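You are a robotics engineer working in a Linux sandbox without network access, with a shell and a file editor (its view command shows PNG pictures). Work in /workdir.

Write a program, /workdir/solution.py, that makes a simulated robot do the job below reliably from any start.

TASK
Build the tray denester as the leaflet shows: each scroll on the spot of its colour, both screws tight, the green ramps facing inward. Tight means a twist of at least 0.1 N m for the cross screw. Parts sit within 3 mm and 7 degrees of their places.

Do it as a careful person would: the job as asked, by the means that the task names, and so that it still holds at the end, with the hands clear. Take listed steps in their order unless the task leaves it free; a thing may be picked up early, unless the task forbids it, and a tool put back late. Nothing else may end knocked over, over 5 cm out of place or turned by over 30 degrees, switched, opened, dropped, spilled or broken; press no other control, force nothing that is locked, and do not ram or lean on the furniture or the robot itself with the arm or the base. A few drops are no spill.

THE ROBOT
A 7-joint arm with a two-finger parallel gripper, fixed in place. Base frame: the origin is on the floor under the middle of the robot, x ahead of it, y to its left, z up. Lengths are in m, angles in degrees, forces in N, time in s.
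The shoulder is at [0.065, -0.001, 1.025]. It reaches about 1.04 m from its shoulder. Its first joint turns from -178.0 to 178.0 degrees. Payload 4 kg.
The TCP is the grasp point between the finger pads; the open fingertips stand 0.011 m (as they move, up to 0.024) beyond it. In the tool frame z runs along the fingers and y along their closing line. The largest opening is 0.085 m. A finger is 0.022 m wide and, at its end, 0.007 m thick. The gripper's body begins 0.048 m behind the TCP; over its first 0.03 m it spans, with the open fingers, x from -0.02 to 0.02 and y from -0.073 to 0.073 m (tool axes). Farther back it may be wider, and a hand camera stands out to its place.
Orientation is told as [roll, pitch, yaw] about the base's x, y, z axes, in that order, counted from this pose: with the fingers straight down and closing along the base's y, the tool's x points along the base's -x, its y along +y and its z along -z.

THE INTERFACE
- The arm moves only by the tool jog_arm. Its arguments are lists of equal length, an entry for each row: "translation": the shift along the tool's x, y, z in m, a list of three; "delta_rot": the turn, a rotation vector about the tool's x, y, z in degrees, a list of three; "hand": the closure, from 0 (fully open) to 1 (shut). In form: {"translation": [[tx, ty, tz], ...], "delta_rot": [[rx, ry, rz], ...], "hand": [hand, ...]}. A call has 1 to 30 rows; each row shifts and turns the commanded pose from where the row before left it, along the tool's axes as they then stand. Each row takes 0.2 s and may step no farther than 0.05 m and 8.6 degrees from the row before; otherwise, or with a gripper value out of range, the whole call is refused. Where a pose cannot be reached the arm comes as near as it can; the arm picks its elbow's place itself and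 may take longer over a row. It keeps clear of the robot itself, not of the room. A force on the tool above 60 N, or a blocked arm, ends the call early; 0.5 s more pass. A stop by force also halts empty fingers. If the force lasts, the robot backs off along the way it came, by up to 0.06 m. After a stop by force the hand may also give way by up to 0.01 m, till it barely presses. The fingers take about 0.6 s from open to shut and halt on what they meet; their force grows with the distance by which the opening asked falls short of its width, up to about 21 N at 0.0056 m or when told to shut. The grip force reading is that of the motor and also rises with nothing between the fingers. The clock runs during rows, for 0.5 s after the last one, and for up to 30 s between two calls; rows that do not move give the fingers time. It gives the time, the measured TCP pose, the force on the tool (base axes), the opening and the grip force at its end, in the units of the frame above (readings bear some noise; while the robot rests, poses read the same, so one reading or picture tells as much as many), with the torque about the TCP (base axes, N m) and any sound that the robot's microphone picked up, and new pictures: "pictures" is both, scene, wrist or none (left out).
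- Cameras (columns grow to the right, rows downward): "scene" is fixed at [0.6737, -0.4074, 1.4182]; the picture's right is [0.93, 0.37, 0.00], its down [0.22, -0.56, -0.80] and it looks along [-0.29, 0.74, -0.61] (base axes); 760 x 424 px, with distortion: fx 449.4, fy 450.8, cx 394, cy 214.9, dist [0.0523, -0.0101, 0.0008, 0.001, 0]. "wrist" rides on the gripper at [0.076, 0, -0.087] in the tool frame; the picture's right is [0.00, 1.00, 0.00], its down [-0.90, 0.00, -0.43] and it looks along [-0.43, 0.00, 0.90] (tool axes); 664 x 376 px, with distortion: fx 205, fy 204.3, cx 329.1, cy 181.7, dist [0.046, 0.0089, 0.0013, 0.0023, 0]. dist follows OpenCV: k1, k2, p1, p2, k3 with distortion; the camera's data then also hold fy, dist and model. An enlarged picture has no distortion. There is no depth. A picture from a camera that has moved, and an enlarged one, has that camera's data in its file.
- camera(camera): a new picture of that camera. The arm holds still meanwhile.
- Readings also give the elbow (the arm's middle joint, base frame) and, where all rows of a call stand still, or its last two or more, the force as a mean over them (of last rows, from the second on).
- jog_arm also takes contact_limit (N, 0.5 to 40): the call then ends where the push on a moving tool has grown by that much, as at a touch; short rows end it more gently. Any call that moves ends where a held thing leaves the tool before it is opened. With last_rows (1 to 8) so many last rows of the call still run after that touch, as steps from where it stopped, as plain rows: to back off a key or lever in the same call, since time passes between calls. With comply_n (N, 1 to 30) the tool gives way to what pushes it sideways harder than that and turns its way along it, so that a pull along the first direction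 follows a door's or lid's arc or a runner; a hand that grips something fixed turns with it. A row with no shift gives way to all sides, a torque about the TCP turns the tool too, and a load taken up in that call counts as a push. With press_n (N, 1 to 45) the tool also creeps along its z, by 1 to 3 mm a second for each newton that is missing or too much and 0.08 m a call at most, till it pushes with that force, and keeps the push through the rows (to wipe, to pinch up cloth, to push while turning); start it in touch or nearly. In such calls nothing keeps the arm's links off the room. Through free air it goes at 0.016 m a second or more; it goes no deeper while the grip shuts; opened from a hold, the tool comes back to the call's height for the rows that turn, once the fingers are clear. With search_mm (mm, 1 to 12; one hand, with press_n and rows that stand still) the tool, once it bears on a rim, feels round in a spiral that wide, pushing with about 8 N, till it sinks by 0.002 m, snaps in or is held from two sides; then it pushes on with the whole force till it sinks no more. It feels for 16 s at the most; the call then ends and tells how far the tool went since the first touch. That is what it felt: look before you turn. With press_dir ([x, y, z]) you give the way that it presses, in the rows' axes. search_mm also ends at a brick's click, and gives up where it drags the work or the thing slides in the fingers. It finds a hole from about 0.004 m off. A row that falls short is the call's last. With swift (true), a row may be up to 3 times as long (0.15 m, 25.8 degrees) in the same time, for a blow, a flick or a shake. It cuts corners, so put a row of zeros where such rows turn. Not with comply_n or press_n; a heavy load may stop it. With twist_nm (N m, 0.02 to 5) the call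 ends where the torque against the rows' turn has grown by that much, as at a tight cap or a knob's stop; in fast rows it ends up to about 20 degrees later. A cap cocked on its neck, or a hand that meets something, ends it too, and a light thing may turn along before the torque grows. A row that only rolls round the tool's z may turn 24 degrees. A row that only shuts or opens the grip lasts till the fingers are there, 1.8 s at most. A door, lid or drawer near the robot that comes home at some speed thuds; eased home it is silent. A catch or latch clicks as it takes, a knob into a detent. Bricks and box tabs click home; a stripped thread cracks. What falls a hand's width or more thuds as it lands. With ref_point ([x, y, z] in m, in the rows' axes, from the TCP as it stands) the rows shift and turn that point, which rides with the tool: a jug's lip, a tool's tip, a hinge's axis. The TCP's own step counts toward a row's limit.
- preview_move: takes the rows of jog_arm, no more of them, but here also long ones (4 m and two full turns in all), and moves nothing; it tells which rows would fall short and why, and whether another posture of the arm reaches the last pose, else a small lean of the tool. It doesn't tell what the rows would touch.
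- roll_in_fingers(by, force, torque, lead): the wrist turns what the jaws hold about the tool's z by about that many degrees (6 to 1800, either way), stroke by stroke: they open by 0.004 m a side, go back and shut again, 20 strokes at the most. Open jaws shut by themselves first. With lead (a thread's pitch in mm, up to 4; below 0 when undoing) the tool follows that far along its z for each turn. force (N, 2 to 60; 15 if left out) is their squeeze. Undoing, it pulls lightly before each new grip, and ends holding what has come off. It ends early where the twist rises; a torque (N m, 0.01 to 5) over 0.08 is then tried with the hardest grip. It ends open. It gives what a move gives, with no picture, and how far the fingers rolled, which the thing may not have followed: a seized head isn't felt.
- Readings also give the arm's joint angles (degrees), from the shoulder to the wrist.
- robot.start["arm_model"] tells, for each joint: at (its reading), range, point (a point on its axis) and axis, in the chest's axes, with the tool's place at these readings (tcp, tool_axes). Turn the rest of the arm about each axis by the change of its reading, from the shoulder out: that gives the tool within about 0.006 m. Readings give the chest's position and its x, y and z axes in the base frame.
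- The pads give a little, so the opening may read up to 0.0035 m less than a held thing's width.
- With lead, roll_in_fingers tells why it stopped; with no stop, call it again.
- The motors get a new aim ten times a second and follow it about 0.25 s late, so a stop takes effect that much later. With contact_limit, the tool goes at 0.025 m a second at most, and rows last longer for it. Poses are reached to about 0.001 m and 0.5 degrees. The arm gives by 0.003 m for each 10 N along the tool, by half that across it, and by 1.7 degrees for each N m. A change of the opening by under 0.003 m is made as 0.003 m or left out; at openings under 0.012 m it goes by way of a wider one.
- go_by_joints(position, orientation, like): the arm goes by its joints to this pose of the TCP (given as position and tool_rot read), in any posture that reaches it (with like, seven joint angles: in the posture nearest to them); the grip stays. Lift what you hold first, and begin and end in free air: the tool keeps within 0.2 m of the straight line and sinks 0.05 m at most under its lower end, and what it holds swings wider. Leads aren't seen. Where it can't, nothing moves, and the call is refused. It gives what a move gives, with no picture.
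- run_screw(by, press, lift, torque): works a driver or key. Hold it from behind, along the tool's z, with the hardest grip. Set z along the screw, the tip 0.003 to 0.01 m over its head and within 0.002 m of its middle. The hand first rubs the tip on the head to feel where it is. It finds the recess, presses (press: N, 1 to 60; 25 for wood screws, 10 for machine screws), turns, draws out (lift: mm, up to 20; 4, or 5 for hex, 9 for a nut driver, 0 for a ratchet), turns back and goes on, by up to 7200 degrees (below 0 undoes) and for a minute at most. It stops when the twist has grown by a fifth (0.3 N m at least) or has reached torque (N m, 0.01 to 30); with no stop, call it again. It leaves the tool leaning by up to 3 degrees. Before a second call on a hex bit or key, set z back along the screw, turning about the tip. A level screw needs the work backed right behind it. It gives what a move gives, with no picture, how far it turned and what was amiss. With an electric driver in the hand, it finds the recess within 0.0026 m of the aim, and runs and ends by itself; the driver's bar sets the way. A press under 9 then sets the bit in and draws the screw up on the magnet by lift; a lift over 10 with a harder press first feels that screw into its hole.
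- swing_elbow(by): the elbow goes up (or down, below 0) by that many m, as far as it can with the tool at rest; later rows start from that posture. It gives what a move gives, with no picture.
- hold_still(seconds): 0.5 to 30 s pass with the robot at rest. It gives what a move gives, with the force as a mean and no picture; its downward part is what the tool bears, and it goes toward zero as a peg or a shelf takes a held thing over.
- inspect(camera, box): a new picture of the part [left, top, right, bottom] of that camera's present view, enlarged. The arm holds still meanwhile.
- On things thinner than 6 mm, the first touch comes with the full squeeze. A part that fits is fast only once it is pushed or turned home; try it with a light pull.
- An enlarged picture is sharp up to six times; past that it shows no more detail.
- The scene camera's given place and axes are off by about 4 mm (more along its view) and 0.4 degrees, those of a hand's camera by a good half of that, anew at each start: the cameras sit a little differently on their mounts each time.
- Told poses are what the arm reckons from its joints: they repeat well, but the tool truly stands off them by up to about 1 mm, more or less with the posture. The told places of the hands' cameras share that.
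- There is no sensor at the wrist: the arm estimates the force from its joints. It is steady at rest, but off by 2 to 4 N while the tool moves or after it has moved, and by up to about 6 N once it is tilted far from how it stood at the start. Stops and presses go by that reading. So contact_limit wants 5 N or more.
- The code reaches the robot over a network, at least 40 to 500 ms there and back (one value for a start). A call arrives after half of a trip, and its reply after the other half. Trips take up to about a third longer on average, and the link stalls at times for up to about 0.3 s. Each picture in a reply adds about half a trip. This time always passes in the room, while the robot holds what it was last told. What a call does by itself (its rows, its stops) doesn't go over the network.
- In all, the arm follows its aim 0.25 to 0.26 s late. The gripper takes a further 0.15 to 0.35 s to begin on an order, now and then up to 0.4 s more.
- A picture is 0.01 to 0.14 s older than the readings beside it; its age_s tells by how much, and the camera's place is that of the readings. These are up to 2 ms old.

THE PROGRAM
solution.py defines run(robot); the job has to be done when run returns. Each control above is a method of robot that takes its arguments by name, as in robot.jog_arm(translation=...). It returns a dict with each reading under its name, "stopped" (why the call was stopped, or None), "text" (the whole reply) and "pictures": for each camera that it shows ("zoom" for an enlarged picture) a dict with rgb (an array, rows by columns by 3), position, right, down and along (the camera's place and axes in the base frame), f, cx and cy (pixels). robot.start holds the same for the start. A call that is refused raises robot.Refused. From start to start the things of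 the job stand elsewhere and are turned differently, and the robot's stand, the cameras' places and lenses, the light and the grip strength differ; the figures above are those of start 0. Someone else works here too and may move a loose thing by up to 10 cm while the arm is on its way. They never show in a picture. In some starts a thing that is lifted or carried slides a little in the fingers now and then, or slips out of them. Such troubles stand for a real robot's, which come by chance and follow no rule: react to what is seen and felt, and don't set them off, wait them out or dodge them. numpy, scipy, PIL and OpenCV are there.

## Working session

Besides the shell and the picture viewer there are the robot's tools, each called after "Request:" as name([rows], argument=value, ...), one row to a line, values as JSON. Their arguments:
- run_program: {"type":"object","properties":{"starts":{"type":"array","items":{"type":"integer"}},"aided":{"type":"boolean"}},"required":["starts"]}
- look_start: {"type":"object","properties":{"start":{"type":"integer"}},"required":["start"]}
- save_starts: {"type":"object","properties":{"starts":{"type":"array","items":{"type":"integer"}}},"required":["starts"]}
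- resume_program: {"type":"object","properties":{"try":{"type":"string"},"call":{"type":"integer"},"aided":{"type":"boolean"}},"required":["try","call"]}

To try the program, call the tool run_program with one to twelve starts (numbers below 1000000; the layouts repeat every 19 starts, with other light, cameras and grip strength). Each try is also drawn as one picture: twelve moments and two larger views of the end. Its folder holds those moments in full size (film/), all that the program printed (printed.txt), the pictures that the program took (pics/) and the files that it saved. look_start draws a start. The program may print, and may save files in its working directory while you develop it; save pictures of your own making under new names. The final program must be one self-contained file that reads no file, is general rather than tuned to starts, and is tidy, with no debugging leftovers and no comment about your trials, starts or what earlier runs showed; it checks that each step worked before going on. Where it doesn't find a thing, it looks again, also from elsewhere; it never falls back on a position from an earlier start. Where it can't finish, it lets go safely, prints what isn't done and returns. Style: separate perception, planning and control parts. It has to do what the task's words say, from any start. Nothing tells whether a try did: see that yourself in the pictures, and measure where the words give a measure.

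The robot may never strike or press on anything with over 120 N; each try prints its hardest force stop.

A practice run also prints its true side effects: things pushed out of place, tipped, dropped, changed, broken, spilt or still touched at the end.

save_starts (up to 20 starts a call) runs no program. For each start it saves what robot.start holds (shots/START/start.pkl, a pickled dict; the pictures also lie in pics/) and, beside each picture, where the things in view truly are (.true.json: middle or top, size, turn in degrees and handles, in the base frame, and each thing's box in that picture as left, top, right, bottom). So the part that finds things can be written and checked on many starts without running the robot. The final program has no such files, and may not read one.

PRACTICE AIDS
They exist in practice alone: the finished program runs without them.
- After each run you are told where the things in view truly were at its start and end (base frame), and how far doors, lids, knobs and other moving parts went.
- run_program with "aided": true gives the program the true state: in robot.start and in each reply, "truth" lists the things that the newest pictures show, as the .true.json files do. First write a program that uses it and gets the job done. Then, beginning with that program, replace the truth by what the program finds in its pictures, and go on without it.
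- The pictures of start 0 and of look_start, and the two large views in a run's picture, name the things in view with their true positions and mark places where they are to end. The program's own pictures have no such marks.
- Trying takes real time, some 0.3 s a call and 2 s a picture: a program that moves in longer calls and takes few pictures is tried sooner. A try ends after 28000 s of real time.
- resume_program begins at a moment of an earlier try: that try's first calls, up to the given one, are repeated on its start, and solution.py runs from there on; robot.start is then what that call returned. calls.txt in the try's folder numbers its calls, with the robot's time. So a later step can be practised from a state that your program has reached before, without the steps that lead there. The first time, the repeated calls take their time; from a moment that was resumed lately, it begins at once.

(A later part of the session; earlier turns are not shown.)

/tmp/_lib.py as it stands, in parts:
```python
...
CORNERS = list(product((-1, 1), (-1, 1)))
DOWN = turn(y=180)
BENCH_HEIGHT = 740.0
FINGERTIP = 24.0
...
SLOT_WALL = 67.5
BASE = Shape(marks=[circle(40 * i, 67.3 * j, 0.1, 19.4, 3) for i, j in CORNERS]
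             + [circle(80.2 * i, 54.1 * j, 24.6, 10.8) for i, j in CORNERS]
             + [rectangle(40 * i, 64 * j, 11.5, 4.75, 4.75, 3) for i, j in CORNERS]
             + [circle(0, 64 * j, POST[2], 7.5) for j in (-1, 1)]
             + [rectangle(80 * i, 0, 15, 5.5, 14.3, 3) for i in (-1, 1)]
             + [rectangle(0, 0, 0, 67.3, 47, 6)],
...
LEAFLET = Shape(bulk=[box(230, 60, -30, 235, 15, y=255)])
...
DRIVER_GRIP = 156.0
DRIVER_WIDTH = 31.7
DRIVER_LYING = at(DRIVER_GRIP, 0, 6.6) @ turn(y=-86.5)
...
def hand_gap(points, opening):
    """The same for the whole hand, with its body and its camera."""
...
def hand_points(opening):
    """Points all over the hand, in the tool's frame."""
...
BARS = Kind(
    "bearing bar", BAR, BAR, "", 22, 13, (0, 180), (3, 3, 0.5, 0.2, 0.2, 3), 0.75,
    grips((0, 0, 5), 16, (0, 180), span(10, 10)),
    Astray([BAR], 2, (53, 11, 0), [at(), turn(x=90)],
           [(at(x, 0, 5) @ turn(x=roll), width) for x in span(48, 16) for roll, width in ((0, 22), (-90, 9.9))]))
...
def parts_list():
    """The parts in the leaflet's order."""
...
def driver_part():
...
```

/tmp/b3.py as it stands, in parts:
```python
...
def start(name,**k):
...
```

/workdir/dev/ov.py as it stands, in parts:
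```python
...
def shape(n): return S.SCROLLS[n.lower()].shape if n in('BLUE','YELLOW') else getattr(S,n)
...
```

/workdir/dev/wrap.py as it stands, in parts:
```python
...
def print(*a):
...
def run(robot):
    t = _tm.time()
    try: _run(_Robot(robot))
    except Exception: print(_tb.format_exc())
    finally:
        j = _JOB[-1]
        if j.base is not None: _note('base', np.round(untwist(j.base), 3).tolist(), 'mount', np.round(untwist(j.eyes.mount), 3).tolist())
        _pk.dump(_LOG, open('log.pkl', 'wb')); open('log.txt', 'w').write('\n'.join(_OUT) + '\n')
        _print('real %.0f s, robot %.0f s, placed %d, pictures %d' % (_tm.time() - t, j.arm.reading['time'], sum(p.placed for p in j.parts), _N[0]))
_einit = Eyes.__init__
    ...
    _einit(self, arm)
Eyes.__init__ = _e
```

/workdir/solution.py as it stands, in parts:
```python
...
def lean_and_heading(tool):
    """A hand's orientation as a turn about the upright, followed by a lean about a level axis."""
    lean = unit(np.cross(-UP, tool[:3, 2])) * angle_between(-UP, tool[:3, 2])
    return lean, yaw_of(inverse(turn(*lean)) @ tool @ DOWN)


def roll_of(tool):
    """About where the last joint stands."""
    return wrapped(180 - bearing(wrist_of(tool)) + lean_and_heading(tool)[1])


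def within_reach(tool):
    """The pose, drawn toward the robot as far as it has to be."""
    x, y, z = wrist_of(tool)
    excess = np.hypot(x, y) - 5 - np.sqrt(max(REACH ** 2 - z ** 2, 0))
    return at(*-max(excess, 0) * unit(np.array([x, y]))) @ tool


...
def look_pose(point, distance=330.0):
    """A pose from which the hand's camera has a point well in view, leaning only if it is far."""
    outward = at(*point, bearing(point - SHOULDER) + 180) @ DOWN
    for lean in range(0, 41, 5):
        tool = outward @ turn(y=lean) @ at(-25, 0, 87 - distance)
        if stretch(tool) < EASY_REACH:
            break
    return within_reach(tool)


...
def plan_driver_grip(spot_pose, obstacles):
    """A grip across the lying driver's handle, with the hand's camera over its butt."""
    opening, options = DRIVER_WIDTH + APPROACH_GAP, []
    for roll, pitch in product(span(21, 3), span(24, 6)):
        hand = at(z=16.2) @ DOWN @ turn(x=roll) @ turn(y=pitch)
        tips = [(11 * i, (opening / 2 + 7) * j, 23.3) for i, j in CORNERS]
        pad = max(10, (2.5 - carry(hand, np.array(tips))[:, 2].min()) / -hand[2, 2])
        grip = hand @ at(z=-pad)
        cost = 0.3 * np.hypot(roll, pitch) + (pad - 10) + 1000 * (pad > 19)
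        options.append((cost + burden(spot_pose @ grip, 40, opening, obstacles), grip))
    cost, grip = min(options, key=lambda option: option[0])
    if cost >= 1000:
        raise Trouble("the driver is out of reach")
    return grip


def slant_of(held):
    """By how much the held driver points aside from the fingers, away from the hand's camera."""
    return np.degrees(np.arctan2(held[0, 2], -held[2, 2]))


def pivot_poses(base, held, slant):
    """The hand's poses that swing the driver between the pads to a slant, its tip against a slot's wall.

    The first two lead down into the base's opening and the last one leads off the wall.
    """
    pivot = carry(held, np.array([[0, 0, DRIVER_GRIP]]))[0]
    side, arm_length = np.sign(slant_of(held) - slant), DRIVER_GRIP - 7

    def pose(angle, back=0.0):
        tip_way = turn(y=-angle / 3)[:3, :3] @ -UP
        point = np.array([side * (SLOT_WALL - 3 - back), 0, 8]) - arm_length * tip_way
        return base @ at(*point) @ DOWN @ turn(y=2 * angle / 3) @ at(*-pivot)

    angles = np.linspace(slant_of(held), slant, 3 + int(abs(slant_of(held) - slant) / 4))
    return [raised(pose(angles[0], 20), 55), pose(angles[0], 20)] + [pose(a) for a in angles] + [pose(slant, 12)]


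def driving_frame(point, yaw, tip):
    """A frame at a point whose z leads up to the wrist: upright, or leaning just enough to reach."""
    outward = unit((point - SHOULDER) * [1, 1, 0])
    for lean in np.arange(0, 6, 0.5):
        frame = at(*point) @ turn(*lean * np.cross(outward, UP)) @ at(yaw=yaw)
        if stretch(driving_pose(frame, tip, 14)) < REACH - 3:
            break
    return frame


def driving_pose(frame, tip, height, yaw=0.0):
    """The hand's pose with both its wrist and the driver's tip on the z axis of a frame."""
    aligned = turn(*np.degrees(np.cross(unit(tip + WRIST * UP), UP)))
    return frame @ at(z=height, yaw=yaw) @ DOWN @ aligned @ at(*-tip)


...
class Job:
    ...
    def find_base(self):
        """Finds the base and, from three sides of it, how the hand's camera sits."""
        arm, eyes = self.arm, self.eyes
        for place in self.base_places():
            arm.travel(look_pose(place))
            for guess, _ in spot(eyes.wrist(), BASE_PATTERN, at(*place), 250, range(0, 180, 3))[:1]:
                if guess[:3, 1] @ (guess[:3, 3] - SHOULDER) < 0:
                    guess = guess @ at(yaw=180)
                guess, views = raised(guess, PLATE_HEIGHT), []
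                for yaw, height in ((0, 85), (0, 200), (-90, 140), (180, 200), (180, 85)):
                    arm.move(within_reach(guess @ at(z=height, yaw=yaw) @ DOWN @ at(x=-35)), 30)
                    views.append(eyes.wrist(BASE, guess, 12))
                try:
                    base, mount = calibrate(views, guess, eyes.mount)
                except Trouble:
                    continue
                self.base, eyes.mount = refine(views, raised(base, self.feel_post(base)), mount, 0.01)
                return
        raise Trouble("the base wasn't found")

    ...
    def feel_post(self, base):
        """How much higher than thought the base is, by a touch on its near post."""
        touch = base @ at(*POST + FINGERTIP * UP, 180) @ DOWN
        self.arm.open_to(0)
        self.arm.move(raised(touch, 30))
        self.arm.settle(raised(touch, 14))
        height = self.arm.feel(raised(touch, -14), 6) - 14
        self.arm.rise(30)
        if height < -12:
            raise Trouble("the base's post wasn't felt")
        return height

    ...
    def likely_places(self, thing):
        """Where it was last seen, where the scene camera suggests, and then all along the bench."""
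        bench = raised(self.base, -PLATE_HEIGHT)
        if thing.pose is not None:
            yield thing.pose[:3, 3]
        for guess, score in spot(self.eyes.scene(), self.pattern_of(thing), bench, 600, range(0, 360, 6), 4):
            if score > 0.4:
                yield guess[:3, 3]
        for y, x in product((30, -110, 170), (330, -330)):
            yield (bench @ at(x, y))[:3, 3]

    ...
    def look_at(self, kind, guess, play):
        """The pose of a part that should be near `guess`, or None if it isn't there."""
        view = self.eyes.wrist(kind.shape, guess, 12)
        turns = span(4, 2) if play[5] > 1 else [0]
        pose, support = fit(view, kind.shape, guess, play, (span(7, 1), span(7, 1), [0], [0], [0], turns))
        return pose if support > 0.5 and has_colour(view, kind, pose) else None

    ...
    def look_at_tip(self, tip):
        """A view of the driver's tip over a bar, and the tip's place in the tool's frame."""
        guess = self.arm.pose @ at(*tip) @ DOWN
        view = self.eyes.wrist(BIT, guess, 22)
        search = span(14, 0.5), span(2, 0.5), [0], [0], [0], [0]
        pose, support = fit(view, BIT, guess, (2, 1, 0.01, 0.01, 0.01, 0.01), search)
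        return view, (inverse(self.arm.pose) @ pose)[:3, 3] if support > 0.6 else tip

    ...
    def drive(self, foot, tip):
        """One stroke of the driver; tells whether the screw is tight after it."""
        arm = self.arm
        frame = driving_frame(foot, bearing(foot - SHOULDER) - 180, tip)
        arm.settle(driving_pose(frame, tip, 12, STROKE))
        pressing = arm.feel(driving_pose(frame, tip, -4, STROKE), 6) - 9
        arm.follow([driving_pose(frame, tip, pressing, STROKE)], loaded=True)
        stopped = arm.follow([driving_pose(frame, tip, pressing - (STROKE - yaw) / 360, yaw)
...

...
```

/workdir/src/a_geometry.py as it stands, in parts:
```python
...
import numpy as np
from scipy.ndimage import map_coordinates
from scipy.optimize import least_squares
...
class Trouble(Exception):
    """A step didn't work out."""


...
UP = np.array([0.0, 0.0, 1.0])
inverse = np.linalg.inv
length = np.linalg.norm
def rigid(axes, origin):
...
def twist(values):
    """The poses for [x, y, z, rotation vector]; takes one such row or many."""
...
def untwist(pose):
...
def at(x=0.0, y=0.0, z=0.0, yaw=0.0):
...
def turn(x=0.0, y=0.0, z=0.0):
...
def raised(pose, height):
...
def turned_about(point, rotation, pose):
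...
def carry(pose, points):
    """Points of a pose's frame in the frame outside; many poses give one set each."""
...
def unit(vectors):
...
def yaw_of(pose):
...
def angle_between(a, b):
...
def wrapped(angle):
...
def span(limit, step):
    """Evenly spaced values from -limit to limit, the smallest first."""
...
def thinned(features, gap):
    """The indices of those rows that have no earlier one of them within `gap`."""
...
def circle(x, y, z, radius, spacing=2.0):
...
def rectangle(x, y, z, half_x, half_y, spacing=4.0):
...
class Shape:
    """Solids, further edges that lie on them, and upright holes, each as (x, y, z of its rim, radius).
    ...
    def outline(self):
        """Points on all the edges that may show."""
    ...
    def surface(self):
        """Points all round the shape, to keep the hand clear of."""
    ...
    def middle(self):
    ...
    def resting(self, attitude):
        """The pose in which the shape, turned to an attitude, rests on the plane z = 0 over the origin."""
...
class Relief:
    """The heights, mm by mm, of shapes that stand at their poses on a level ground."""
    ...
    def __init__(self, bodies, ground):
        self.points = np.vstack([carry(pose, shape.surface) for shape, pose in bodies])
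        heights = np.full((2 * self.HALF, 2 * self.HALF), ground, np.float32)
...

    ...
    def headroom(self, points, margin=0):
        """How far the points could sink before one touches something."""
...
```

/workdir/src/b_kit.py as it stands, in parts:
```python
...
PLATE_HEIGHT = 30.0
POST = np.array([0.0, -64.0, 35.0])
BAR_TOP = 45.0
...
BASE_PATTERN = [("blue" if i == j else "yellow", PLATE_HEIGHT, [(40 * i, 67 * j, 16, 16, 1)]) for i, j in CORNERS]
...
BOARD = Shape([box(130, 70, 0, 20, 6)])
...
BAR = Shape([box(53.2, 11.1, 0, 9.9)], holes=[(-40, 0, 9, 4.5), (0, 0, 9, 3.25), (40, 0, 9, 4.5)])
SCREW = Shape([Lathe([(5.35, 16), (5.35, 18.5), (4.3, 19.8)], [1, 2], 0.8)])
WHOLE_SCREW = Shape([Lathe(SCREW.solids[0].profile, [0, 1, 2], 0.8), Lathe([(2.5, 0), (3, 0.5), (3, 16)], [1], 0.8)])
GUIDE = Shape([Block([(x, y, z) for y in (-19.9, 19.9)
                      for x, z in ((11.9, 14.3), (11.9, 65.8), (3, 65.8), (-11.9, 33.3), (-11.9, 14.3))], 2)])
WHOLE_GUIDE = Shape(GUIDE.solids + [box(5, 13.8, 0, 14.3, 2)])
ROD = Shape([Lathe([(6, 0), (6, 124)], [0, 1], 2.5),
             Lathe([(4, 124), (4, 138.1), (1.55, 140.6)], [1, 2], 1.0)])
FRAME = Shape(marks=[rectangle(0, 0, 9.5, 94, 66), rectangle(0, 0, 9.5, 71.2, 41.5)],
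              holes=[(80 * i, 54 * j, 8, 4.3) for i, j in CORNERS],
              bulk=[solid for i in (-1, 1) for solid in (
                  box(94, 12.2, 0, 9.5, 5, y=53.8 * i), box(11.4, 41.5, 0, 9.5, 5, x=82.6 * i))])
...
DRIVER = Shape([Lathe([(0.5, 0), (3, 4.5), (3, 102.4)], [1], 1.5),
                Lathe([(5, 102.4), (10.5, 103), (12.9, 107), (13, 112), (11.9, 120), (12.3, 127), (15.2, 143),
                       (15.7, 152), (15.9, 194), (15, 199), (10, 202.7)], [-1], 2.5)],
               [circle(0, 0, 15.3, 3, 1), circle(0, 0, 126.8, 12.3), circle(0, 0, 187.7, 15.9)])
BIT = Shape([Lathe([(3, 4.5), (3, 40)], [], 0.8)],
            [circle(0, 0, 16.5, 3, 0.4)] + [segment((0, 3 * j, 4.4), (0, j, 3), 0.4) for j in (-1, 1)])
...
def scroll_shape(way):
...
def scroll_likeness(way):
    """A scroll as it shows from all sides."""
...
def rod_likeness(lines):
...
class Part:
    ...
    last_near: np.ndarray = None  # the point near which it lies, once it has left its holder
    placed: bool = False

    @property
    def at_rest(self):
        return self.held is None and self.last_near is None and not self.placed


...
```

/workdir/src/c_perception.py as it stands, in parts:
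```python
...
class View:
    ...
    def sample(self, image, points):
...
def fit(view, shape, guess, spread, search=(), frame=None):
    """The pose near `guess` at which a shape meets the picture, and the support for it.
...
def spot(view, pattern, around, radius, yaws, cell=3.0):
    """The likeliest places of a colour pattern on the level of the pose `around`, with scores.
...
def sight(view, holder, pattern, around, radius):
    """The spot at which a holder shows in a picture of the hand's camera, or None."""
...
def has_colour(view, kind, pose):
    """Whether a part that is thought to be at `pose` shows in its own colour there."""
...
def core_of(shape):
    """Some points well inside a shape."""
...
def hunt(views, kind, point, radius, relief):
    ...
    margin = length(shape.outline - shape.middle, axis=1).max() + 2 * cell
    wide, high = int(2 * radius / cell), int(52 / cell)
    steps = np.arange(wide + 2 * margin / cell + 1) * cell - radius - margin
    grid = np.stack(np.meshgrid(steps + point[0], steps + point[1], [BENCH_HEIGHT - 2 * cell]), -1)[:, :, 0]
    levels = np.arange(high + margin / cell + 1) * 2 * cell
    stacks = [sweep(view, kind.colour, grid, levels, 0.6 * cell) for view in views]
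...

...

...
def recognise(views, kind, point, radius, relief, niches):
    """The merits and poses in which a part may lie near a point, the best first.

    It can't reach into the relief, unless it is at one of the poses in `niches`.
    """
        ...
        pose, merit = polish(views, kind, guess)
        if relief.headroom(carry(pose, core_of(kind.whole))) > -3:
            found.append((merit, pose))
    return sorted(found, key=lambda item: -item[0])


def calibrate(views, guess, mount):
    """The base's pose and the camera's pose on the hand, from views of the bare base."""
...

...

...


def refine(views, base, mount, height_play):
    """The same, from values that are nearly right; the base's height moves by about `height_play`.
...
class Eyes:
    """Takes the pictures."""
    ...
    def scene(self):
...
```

```bash
cd /workdir; cat > src/d_planning.py <<'E'
# ======================================================================================
# Planning
# ======================================================================================

SHOULDER = np.array([60.0, 0.0, 1025.0])
UPPER_ARM, FOREARM = 420.8, 314.3
WRIST = 309.0          # from the TCP back to the wrist's middle
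REACH = 728.0          # from the shoulder to the wrist's middle
EASY_REACH = 716.0
CLEAR_HEIGHT = BENCH_HEIGHT + 214
HOVER = 70.0
APPROACH_GAP = 13.0    # how much wider than a part the fingers come down
RELEASE_GAP = 9.0
NEVER = 1000.0         # the cost of what can't be done


def wrist_of(tool):
    return tool[:3, 3] - WRIST * tool[:3, 2] - SHOULDER


def stretch(tool):
    x, y, z = wrist_of(tool)
    return np.hypot(np.hypot(x, y) - 5, z)


def bearing(vector):
    return np.degrees(np.arctan2(vector[1], vector[0]))


def lean_and_heading(tool):
    """A hand's orientation as a turn about the upright, followed by a lean about a level axis."""
    lean = unit(np.cross(-UP, tool[:3, 2])) * angle_between(-UP, tool[:3, 2])
    return lean, yaw_of(inverse(turn(*lean)) @ tool @ DOWN)


def roll_of(tool):
    """About where the last joint stands."""
    return wrapped(180 - bearing(wrist_of(tool)) + lean_and_heading(tool)[1])


def wrist_joints(tool):
    """How far the last three joints are turned, with the elbow straight up."""
    wrist = wrist_of(tool)
    side, far = unit(np.cross(UP, wrist)), length(wrist)
    drop = np.arccos(np.clip((far ** 2 + FOREARM ** 2 - UPPER_ARM ** 2) / (2 * far * FOREARM), -1, 1))
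    forearm = np.cos(drop) * unit(wrist) + np.sin(drop) * np.cross(side, unit(wrist))
    hinge = np.cross(forearm, tool[:3, 2])
    return angle_between(side, hinge), angle_between(forearm, tool[:3, 2]), angle_between(hinge, -tool[:3, 1])


def strain(tool, rise):
    """How awkward it is for the arm to come down by `rise` to a pose."""
    near, far = sorted((stretch(tool), stretch(raised(tool, rise))))
    swivel, bend, roll = wrist_joints(tool)
    roll = max(roll, abs(roll_of(tool)))
    excess = np.maximum([2 * (far - EASY_REACH), roll - 125, swivel - 65, bend - 105, 35 - bend], 0)
    return 0.5 * excess.sum() + 0.03 * roll + NEVER * (far > REACH or near < 330 or roll > 165 or bend > 116 or swivel > 95)


def within_reach(tool):
    """The pose, drawn toward the robot as far as it has to be."""
    x, y, z = wrist_of(tool)
    excess = np.hypot(x, y) - 5 - np.sqrt(max(REACH ** 2 - z ** 2, 0))
    return at(*-max(excess, 0) * unit(np.array([x, y]))) @ tool


def route(start, goal, step, roll=None):
    """Poses on the straight way to a goal. With `roll`, where the last joint stands, it turns as that joint can."""
    (lean_0, heading_0), (lean_1, heading_1) = lean_and_heading(start), lean_and_heading(goal)
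    rough = 0 if roll is None else roll_of(goal) - roll + wrapped(bearing(wrist_of(goal)) - bearing(wrist_of(start)))
    sweep = rough + wrapped(heading_1 - heading_0 - rough)
    shift = goal[:3, 3] - start[:3, 3]
    count = int(max(length(shift) / step, np.hypot(length(lean_1 - lean_0), sweep) / 7.5)) + 1
    return [at(*start[:3, 3] + share * shift) @ turn(*lean_0 + share * (lean_1 - lean_0))
            @ at(yaw=heading_0 + share * sweep) @ DOWN for share in np.arange(1, count + 1) / count]


def look_pose(point, distance=330.0):
    """A pose from which the hand's camera has a point well in view, leaning only if it is far."""
    outward = at(*point, bearing(point - SHOULDER) + 180) @ DOWN
    for lean in range(0, 41, 5):
        tool = outward @ turn(y=lean) @ at(-25, 0, 87 - distance)
        if stretch(tool) < EASY_REACH:
            break
    return within_reach(tool)


def survey_poses(point):
    """Poses from which the hand's camera sees a point from three sides."""
    above = at(*point[:2], max(CLEAR_HEIGHT, point[2] + 100), bearing(point - SHOULDER) + 180)
    return [above @ at(yaw=yaw) @ DOWN @ at(x=60) for yaw in (-115, 0, 115)]


def easiest(options, burden):
    """The one of (cost, option) pairs that costs least with its burden, and that sum."""
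    best, least = None, NEVER
    for cost, option in sorted(options, key=lambda pair: pair[0]):
        if cost < least:
            cost += burden(option)
            if cost < least:
                best, least = option, cost
    return best, least


def slant_of(held):
    """By how much the held driver points aside from the fingers, away from the hand's camera."""
    return np.degrees(np.arctan2(held[0, 2], -held[2, 2]))


def pivot_poses(base, held, slant):
    """The hand's poses that swing the driver between the pads to a slant, its tip against a slot's wall.

    The first two lead down into the base's opening and the last one leads off the wall.
    """
    pivot = carry(held, np.array([[0, 0, DRIVER_GRIP]]))[0]
    side, arm_length = np.sign(slant_of(held) - slant), DRIVER_GRIP - 7

    def pose(angle, back=0.0):
        tip_way = turn(y=-angle / 3)[:3, :3] @ -UP
        point = np.array([side * (SLOT_WALL - 3 - back), 0, 8]) - arm_length * tip_way
        return base @ at(*point) @ DOWN @ turn(y=2 * angle / 3) @ at(*-pivot)

    angles = np.linspace(slant_of(held), slant, 3 + int(abs(slant_of(held) - slant) / 4))
    return [raised(pose(angles[0], 20), 55), pose(angles[0], 20)] + [pose(a) for a in angles] + [pose(slant, 12)]


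def driving_frame(point, yaw, tip):
    """A frame at a point whose z leads up to the wrist: upright, or leaning just enough to reach."""
    outward = unit((point - SHOULDER) * [1, 1, 0])
    for lean in np.arange(0, 6, 0.5):
        frame = at(*point) @ turn(*lean * np.cross(outward, UP)) @ at(yaw=yaw)
        if stretch(driving_pose(frame, tip, 14)) < REACH - 3:
            break
    return frame


def driving_pose(frame, tip, height, yaw=0.0):
    """The hand's pose with both its wrist and the driver's tip on the z axis of a frame."""
    aligned = turn(*np.degrees(np.cross(unit(tip + WRIST * UP), UP)))
    return frame @ at(z=height, yaw=yaw) @ DOWN @ aligned @ at(*-tip)


class Workplace:
    """What is known of where things are."""

    def __init__(self):
        self.base = None
        self.parts, self.driver = parts_list(), driver_part()
        self.holders = list(dict.fromkeys(part.holder for part in self.parts + [self.driver]))
        self.stage = self.holders[0]  # the flat board, on which parts are laid to be gripped anew
        self.failed = []              # the hand's poses at which something went wrong

    def pose_of(self, part):
        return self.base @ part.seat if part.placed else part.holder.pose @ part.rest

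    def relief(self, *left_out):
        if self.base is None:
            return Relief([], BENCH_HEIGHT)
        holders = [holder for holder in self.holders if holder.pose is not None]
        parts = [part for part in self.parts + [self.driver] if part.placed or part.at_rest and part.holder in holders]
        return Relief([(BASE, self.base), (LEAFLET, self.base)]
                      + [(holder.body, holder.pose) for holder in holders if holder.body and holder not in left_out]
                      + [(part.kind.whole, self.pose_of(part)) for part in parts if part not in left_out], BENCH_HEIGHT)

    def homes(self, part):
        """The poses, with costs, in which a part can go back into its holder or into a like part's empty place."""
        kind = part.kind
        places = [other.rest for other in self.parts + [self.driver]
                  if other is part or other.kind.astray.round and other.kind.width == kind.width and not other.at_rest]
        return [(0.03 * abs(wrapped(way)) * (kind.depth == SCROLL_DEPTH),
                 part.holder.pose @ turned_about(place[:3, 3], (0, 0, way), place))
                for place, way in product(places, kind.astray.ways)]


@dataclass(eq=False)
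class Grip:
    """The hand at `tool` closes from `opening` to `width` on a part, which then sits in it as `held`."""
    tool: np.ndarray
    held: np.ndarray
    width: float
    opening: float


class Planner:
    """Chooses grips and ways among the things of a workplace, as they stand."""

    def __init__(self, workplace, *left_out):
        self.workplace, self.relief = workplace, workplace.relief(*left_out)

    def way(self, start, goal, roll, opening, part=None):
        """Poses on the way to a goal: high up for the empty hand, and low with a part, which may slip."""
        points, floor, step, powers = hand_points(round(opening)), CLEAR_HEIGHT - FINGERTIP, 30, [1]
        load = across = np.zeros(3)
        if part is not None:
            points = np.vstack([points, carry(part.held, part.kind.whole.surface)])
            load, across = carry(part.held, part.kind.whole.middle[None])[0], self.workplace.base[:3, 1]
            floor, step, powers = BENCH_HEIGHT + 42, 15, [1, 2, 3, -2, -3]
        track = [start] + route(start, goal, step, roll)
        share, shift = np.linspace(0, 1, len(track)), across * (across @ (goal - start)[:3, 3])
        ways = []
        for power in powers:
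            bent = share ** power if power > 0 else 1 - (1 - share) ** -power
            poses = self.skimming([at(*shift * more) @ pose for pose, more in zip(track, bent - share)], points, floor)
            middles = carry(np.array(poses), load[None])[:, 0]
            ways.append((np.mean(middles[:, 2] - self.relief.height(middles)) + abs(power), poses))
        poses = min(ways, key=lambda way: way[0])[1]
        corners = [start, poses[0]] + poses + [poses[-1], goal]
        return [within_reach(pose) for a, b in zip(corners, corners[1:]) for pose in route(a, b, 1.5 * step)] + [goal]

    def skimming(self, poses, points, floor):
        """Poses, raised till points of the tool's frame pass well over the relief and over a floor."""
        for _ in range(2):
            moved = [carry(within_reach(pose), points) for pose in poses]
            needed = [pose[2, 3] + max(15 - self.relief.headroom(there, 6), floor - there[:, 2].min(), 0)
                      for pose, there in zip(poses, moved)]
            poses = [raised(pose, height - pose[2, 3]) for pose, height in zip(poses, maximum_filter1d(needed, 3))]
        return poses

    def lack(self, tool, *openings):
        """By how much the hand has to be raised from a pose to touch nothing."""
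        return max(0, 1.5 - min(self.relief.headroom(carry(tool, hand_points(round(opening))), 2) for opening in openings))

    def burden(self, tool, rise, opening):
        """How awkward, how cramped and how doubtful it is for the hand to come down by `rise` to a pose."""
        cost = strain(tool, rise)
        if cost >= NEVER:
            return cost
        near = self.relief.points[length(self.relief.points - tool[:3, 3], axis=1) < 220]
        gap = min(hand_gap(carry(inverse(raised(tool, height)), near), opening).min(initial=99)
                  for height in (0, 15, 30, 50, 70))
        failures = sum(length(untwist(inverse(tool) @ other)) < 20 for other in self.workplace.failed)
        return cost + 4 * max(5 - gap, 0) + 30 * failures

    def seating(self, part, held):
        """The easiest of the poses in which a held part fits its seat, and its burden."""
        kind, seat = part.kind, self.workplace.base @ part.seat
        return easiest([(0, seat @ at(yaw=spin)) for spin in kind.spins],
                       lambda pose: self.burden(pose @ inverse(held), kind.depth + 15, kind.width + RELEASE_GAP))

    def upright_grip(self, part, pose):
        """The grip that is easiest both for taking a part that stands upright and for seating it, or None."""
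        kind, options = part.kind, []
        opening = kind.width + APPROACH_GAP
        for hand, cost in kind.grips if angle_between(pose[:3, 2], UP) < 8 else ():
            lack = self.lack(pose @ hand, opening, kind.width)
            tool = raised(pose @ hand, lack)
            if lack < kind.astray.shallower:
                options.append((cost + 2 * lack, Grip(tool, inverse(tool) @ pose, kind.width, opening)))
        return easiest(options, lambda grip: self.burden(grip.tool, HOVER, opening) + self.seating(part, grip.held)[1])[0]

    def driver_grip(self, spot_pose):
        """A grip across the lying driver's handle, with the hand's camera over its butt, or None."""
        opening, options = DRIVER_WIDTH + APPROACH_GAP, []
        tips = np.array([(11 * i, (opening / 2 + 7) * j, 23.3) for i, j in CORNERS])
        for roll, pitch in product(span(21, 3), span(24, 6)):
            hand = at(z=16.2) @ DOWN @ turn(x=roll) @ turn(y=pitch)
            pad = max(10, (2.5 - carry(hand, tips)[:, 2].min()) / -hand[2, 2])
            tool = spot_pose @ hand @ at(z=-pad)
            options.append((0.3 * np.hypot(roll, pitch) + (pad - 10) + NEVER * (pad > 19),
                            Grip(tool, inverse(tool) @ spot_pose @ DRIVER_LYING, DRIVER_WIDTH, opening)))
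        return easiest(options, lambda grip: self.burden(grip.tool, 40, opening))[0]

    def loose_grips(self, kind, pose, pinches):
        """The grips, with costs, that the hand has room for on a part in any pose.

        They close along a level line; the pads turn the part to it.
        """
        if kind.astray.round and abs(pose[2, 2]) < 0.7:
            pose = pose @ at(yaw=bearing(pose[2]))
        found = []
        for frame, width, pinch_cost in pinches:
            point, line = (pose @ frame)[:3, 3], (pose @ frame)[:3, 1]
            tilt = 90 - angle_between(line, UP)
            taken = turned_about(point, tilt * unit(np.cross(UP, line)), pose)
            body = carry(taken, kind.whole.surface[::3])
            ways = product((APPROACH_GAP, 6), (-90, 90), span(63, 9), span(7, 7)) if abs(tilt) < 35 else ()
            for gap, side, pitch, shift in ways:
                opening = width + gap + 0.25 * abs(tilt)
                tool = at(*point, bearing(line) + side) @ at(x=shift) @ DOWN @ turn(y=pitch) @ at(z=-12)
                tool = raised(tool, self.lack(tool, opening, width))
                x, _, z = carry(inverse(tool), point[None])[0]
                bite = min(11 - abs(x), 23.3 - z)
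                if bite >= 2 and hand_gap(carry(inverse(tool), body), 85).min() > 2:
                    cost = pinch_cost + 0.3 * abs(tilt) + APPROACH_GAP - gap + 0.005 * pitch ** 2 + 40 / bite
                    found.append((cost + self.burden(tool, 40, opening), Grip(tool, inverse(tool) @ taken, width, opening)))
        return [(cost, grip) for cost, grip in found if cost < NEVER]

    def setting(self, kind, grip, goals, above):
        """The easiest of the goals over which, by `above`, a gripped part can be let go, and its burden."""
        def burden(goal):
            tool, opening = raised(goal, above) @ inverse(grip.held), grip.width + RELEASE_GAP
            lean = angle_between(tool[:3, 2], -UP)
            if lean > 66 or self.lack(tool, opening, grip.width) > 0.5:
                return NEVER
            return 0.005 * lean ** 2 + self.burden(tool, 40, opening)

        return easiest(goals, burden)

    def homing(self, part, grips):
        """The easiest of the grips with which a part goes back to its holder, and that burden."""
        homes, above = self.workplace.homes(part), part.kind.astray.drop
        upright = [(cost, grip) for cost, grip in grips
                   if angle_between((homes[0][1] @ inverse(grip.held))[:3, 2], -UP) < 66]
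        return easiest(sorted(upright, key=lambda pair: pair[0])[:40],
                       lambda grip: self.setting(part.kind, grip, homes, above)[1])

    def layings(self, part):
        """The poses, with costs, in which a part can lie on the flat board to be gripped anew."""
        kind, board, found = part.kind, self.workplace.stage.pose, []
        for (rank, lie), x, y, yaw in product(enumerate(kind.astray.lays), (99, 33, -33), (-35, 20), range(0, 360, 30)):
            pose = board @ at(x, y, 20, yaw) @ kind.whole.resting(lie)
            if self.relief.headroom(carry(pose, kind.whole.surface), 12) > -1:
                found.append((20 * rank + 0.05 * abs(x) + 0.1 * abs(y), pose))
        return found

    def retrieval(self, part, pose):
        """How to take a stray part, and the pose in which to lay it down if that grip can't take it home."""
        kind = part.kind
        grips = self.loose_grips(kind, pose, kind.astray.pinches)
        grip, _ = self.homing(part, grips)
        if grip is not None:
            return grip, None
        layings = self.layings(part)
        for _ in range(8):
            grip, _ = easiest(sorted(grips, key=lambda pair: pair[0])[:12],
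                              lambda grip: self.setting(kind, grip, layings, 0)[1])
            if grip is None:
                break
            goal, _ = self.setting(kind, grip, layings, 0)
            if kind is BARS or self.homing(part, self.loose_grips(kind, goal, kind.astray.pinches[:2]))[0] is not None:
                return grip, goal
            layings = [(cost, other) for cost, other in layings if not np.allclose(other[:3, :3], goal[:3, :3])]
        return None, None


E
python - <<'E'
import re
p='/workdir/src/a_geometry.py'; s=open(p).read()
s=s.replace("from scipy.ndimage import map_coordinates","from scipy.ndimage import map_coordinates, maximum_filter1d")
s=s.replace("self.points = np.vstack([carry(pose, shape.surface) for shape, pose in bodies])","self.points = np.vstack([carry(pose, shape.surface) for shape, pose in bodies] or [np.zeros((0, 3))])")
open(p,'w').write(s)
E
```

```text
(no output)
```

```bash
cd /workdir; python - <<'E'
p='/workdir/src/b_kit.py'; s=open(p).read()
a=s.index('@dataclass(eq=False)\nclass Astray'); b=s.index('@dataclass(eq=False)\nclass Holder')
s=s[:a]+'''def pinches(heights, best, width, spins=(0,), x=0.0):
    """Frames with y along a closing line through a part, each with the part's width there and a cost."""
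    return [(at(x, 0, z, spin), width, 0.3 * abs(z - best)) for z, spin in product(heights, spins)]


@dataclass(eq=False)
class Astray:
    """How a sort of part is found and taken when it has left its holder."""
    likenesses: list        # its shape for the search: first the one that is found most easily, last the truest
    cell: float             # the step of the search
    extent: tuple           # its half sizes along those axes whose direction shows
    lies: list              # the attitudes in which it can rest
    pinches: list           # where it can be gripped, the best first
    tinted: list = ()       # lines inside it that have its colour
    lays: list = ()         # the attitudes in which it may be laid down to be gripped anew, the best first
    shallower: float = 6.0  # how much higher than in its holder it may be gripped
    hole: float = 0.0       # the depth of its hole in the holder
    ways: tuple = (0, 180)  # the turns with which it goes back into the holder
    round: bool = False

    @cached_property
    def attitudes(self):
        """Its lies in all directions and tilted, as finely as the search needs."""
        tilts = sorted((tilt for tilt in product(span(33, 3), repeat=2) if length(tilt) < 34), key=length)
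        yaws = twist([(0, 0, 0, 0, 0, yaw) for yaw in range(0, 360, 2)])
        spins = (0, 90, 180, 270) if self.round and self.extent[0] else (0,)
        poses = np.concatenate([turn(*tilt) @ yaws @ lie @ at(yaw=spin)
                                for tilt, lie, spin in product(tilts, self.lies, spins)])
        return poses[thinned((poses[:, :3, :3] * self.extent).reshape(-1, 9), 2.2 * self.cell)]

    def tilt(self, pose):
        """By how much a pose is tilted from the nearest lie."""
        if self.round:
            return min(abs(angle_between(pose[2, :3], UP) - angle_between(lie[2, :3], UP)) for lie in self.lies)
        return min(angle_between(pose[2, :3], lie[2, :3]) for lie in self.lies)


@dataclass(eq=False)
class Kind:
    """What all parts of one sort share."""
    name: str
    shape: Shape     # as it shows in its holder and in its seat
    whole: Shape
    colour: str      # "" for bare metal or white
    width: float     # between the pads
    depth: float     # how far it goes into its seat
    spins: tuple     # turns about z with which it fits its seat
    play: tuple      # how far it may sit from its place in its holder
    clarity: float   # the share of its edges that has to show there
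    grips: list
    astray: Astray


ROUND = tuple(range(0, 360, 45))
ANY_WAY = tuple(span(180, 15)[:-1])
LYING = turn(y=-90)
SCROLLS = {colour: Kind(
    f"{colour} scroll", scroll_shape(way), scroll_shape(way), colour, 35.3, 12, (0,), (3, 3, 0.5, 0.2, 0.2, 0.3), 0.7,
    grips((0, 0, 20), 12.5, (35, 145), span(10, 10)) + grips((0, 0, 20), 12.5, (215, 325), span(10, 10), 10),
    Astray([scroll_likeness(way)], 2, (4, 0, 26), [at(), LYING],
           pinches((23, 28, 16), 23, 35.3) + pinches((23,), 23, 35.3, (45, 90, 135)),
           [circle(0, 0, z, 13) for z in (3, 17, 31)], [LYING], 12, ways=ANY_WAY, round=True))
    for colour, way in (("blue", -1), ("yellow", 1))}
BARS = Kind(
    "bearing bar", BAR, BAR, "", 22, 13, (0, 180), (3, 3, 0.5, 0.2, 0.2, 3), 0.7,
    grips((0, 0, 5), 16, (0, 180), span(10, 10)),
    Astray([BAR], 2, (53, 11, 0), [at(), turn(x=90)], [(at(x, 0, 5), 22, 0.3 * abs(x)) for x in span(48, 16)]))
SCREWS = Kind(
    "cross screw", SCREW, WHOLE_SCREW, "", 10.4, 11, ROUND, (3, 3, 0.3, 0.01, 0.01, 0.01), 0.6,
    grips((0, 0, 18), 22.5, ROUND),
    Astray([WHOLE_SCREW], 1, (0, 0, 12), [turn(y=-79)], pinches((17.3,), 17.3, 10.4),
           lays=[turn(y=-79)], shallower=1, hole=13, ways=ANY_WAY, round=True))
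GUIDE_LIES = [turn(y=90), turn(x=90), turn(x=-90), turn(y=-115)]
GUIDES = Kind(
    "end guide", GUIDE, WHOLE_GUIDE, "green", 40, 13, (0,), (3, 3, 0.5, 0.5, 0.5, 3), 0.7,
    grips((5, 0, 45), 13, (0,), span(24, 6)) + grips((5, 0, 45), 13, (180,), span(24, 6), 3),
    Astray([WHOLE_GUIDE], 3, (0, 20, 30), [at()] + GUIDE_LIES,
           pinches((38,), 38, 40, x=3) + pinches((28, 20), 28, 23.8, (90,)) + pinches((26, 50), 38, 40, x=4),
           [rectangle(x, 0, z, half, 17) for x, z, half in ((0, 17, 9), (0, 32, 9), (7.5, 63, 2))],
           GUIDE_LIES, 12, hole=12))
RODS = Kind(
    "guide rod", ROD, ROD, "", 11.9, 25, ROUND, (3, 3, 0.5, 1, 1, 0.01), 0.65,
    grips((0, 0, 107), 12, (90, 270), span(24, 6)),
    Astray([rod_likeness((-1, -0.3, 0, 0.3, 1)), rod_likeness((-1, 1))], 2, (0, 0, 70), [at(), LYING],
           pinches((70, 84, 56, 98, 112, 42, 28), 70, 11.9), lays=[LYING], shallower=12, hole=17, ways=ANY_WAY, round=True))
FRAMES = Kind(
    "top frame", FRAME, FRAME, "red", 23.5, 17, (0, 180), (3, 3, 0.7, 0.2, 0.2, 3), 0.5,
    [grip for side in (-1, 1) for grip in grips((0, 54 * side, 5), 13, (0, 180), span(24, 6))
     + grips((82.6 * side, 0, 5), 13, (90, 270), span(30, 6), 6)],
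    Astray([FRAME], 4, (94, 66, 0), [at()],
           [(at(yaw=yaw) @ at(x, y, 5), 23.5, 0.2 * (abs(x) + y - 54))
            for yaw, y in ((0, 54), (180, 54), (90, 82.6), (270, 82.6)) for x in span(22, 22)],
           [rectangle(0, 0, 5, 82.6, 54)]))
DRIVERS = Kind(
    "driver", DRIVER, DRIVER, "", DRIVER_WIDTH, 0, (0,), (3, 3, 0.5, 0.01, 0.2, 3), 0.5, [],
    Astray([DRIVER], 3, (0, 0, 100), [turn(y=-86.5)], pinches((156, 170, 184), 156, DRIVER_WIDTH), ways=(0,), round=True))


'''+s[b:]
open(p,'w').write(s)

p='/workdir/src/d_planning.py'; s=open(p).read()
a=s.index('        kind = part.kind\n        places'); b=s.index('@dataclass(eq=False)\nclass Grip')
s=s[:a]+'''        places = [other.rest for other in self.parts + [self.driver] if other.kind is part.kind and not other.at_rest]
        return [(0.03 * abs(way), part.holder.pose @ turned_about(place[:3, 3], (0, 0, way), place))
                for place, way in product(places, part.kind.astray.ways)]


'''+s[b:]
s=s.replace("homes, above = self.workplace.homes(part), part.kind.astray.drop","homes, above = self.workplace.homes(part), LEFT_TO_FALL * part.kind.astray.hole")
s=s.replace("NEVER = 1000.0 ","LEFT_TO_FALL = 0.45    # the share of a hole's depth that a part slides down by itself\nNEVER = 1000.0 ")
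s=s.replace("if kind is BARS or self.homing","if self.homing")
s=s.rstrip('\n')+'''

    def dragging(self, part, pose):
        """Where the shut fingers press on a part that they can't grip, and where they draw it to, or None."""
        body = carry(pose, part.kind.whole.surface)
        top, axis = body[body[:, 2] > body[:, 2].max() - 2].mean(0), pose[:3, np.argmax(part.kind.astray.extent)]
        options = []
        for way, yaw in product(range(0, 360, 30), ROUND):
            toward = at(yaw=way)[:3, 0]
            tool = at(*top + 3 * toward + FINGERTIP * UP, yaw) @ DOWN
            end = at(*30 * toward) @ tool
            if min(self.relief.headroom(body + far * toward) for far in (10, 20, 30)) > -3:
                there = body + 30 * toward
                crowding = np.mean(self.relief.height(there, 20) > there[:, 2] + 2)
                cost = 60 * crowding + 15 * abs(axis @ toward) - 10 * toward @ self.workplace.base[:3, 1]
                options.append((30 + cost + NEVER * (self.lack(tool, 0) + self.lack(end, 0) > 0), (tool, end)))
        return easiest(options, lambda option: self.burden(option[0], 40, 0))[0]


'''
open(p,'w').write(s)

p='/workdir/src/c_perception.py'; s=open(p).read()
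s=s.replace('''    wide, high = int(2 * radius / cell), int(52 / cell)
    steps = np.arange(wide + 2 * margin / cell + 1) * cell - radius - margin
    grid = np.stack(np.meshgrid(steps + point[0], steps + point[1], [BENCH_HEIGHT - 2 * cell]), -1)[:, :, 0]
''','''    wide, high = int(2 * radius / cell), int((95 if kind is FRAMES else 52) / cell)
    steps = np.arange(wide + 2 * margin / cell + 1) * cell - radius - margin
    grid = np.stack(np.meshgrid(steps + point[0], steps + point[1], [BENCH_HEIGHT - 2 * cell]), -1)[:, :, 0]
''')
s=s.replace('''        if relief.headroom(carry(pose, core_of(kind.whole))) > -3:
            found.append((merit, pose))
''','''        if relief.headroom(carry(pose, core_of(kind.whole))) > -3 and kind.astray.tilt(pose) < 42:
            floating = relief.headroom(carry(pose, kind.whole.surface), 2) > 7
            found.append((merit - 0.15 * floating, pose))
''')
s=s.replace('''    It can't reach into the relief, unless it is at one of the poses in `niches`.''','''    It rests on the relief and can't reach into it, unless it is at one of the poses in `niches`.''')
s=s.replace('''def calibrate(views''','''def with_spin(views, kind, pose):
    """An upright scroll's pose, turned to where the end of its coil makes a step in its outline."""
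    rings = np.array([circle(0, 0, 29.9, radius, radius / 57.2)[:, :3] for radius in (16.8, 17.3, 17.8)])
    way, best, needed = kind.shape.solids[-1].way, 0, 0.25
    for view in views:
        seen = fit(view, kind.shape, pose, (1, 1, 0.01, 0.01, 0.01, 0.01))[0]
        tint = np.median(view.sample(view.lab, carry(seen, rings * (0.65, 0.65, 1.14))), axis=(0, 1))[1:]
        cover = np.clip(view.sample(view.lab, carry(seen, rings))[..., 1:] @ tint / (tint @ tint), 0, 0.8).mean(0)
        step = np.mean([np.roll(cover, way * k) - np.roll(cover, -way * k) for k in range(1, 11)], axis=0)
        if step.max() > needed:
            best, needed = step.argmax() * 360 / len(step), step.max()
    return pose @ at(yaw=best)


def calibrate(views''')
open(p,'w').write(s)
E
cat > src/e_control.py <<'E'
# ======================================================================================
# Control
# ======================================================================================

class Arm:
    """Moves the arm and the fingers. Rows count from the commanded pose, which `aim` keeps track of."""

    def __init__(self, robot):
        self.robot, self.reading = robot, robot.start
        self.aim = self.pose
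        self.closure = 0.0
        self.load = None  # the width of what the fingers should be holding

    @property
    def pose(self):
        axes = Rotation.from_euler("xyz", self.reading["tool_rot"], degrees=True).as_matrix()
        return rigid(axes, 1000 * np.array(self.reading["position"])) @ DOWN

    @property
    def opening(self):
        return 1000 * self.reading["gripper_width"]

    @property
    def roll(self):
        return self.reading["joint angles"][6]

    def call(self, name, aim, loaded=False, **arguments):
        """Runs a control that should leave the tool at `aim`; tells why it stopped, if it did.

        Unless the arm gives under a load, what it misses by is put down to the commanded pose.
        """
        try:
            self.reading = getattr(self.robot, name)(**arguments)
        except self.robot.Refused as refusal:
            raise Trouble(f"the robot refused a move: {refusal}") from None
        stopped, off = self.reading["stopped"], untwist(inverse(aim) @ self.pose)
        astray = (abs(off) > (1.5, 1.5, 3, 0.7, 0.7, 0.7)).any()
        self.aim = aim @ twist(off * (1 if stopped else 0 if loaded else 1 if astray else 0.2))
        if self.load and ("left the tool" in (stopped or "") or abs(self.opening - self.load) > 4):
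            self.load = None
            raise Trouble("it has slipped from the fingers")
        return stopped

    def picture(self, camera, frame=None):
        if frame is None:
            return self.robot.camera(camera=camera)["pictures"][camera]
        return self.robot.inspect(camera=camera, box=frame)["pictures"]["zoom"]

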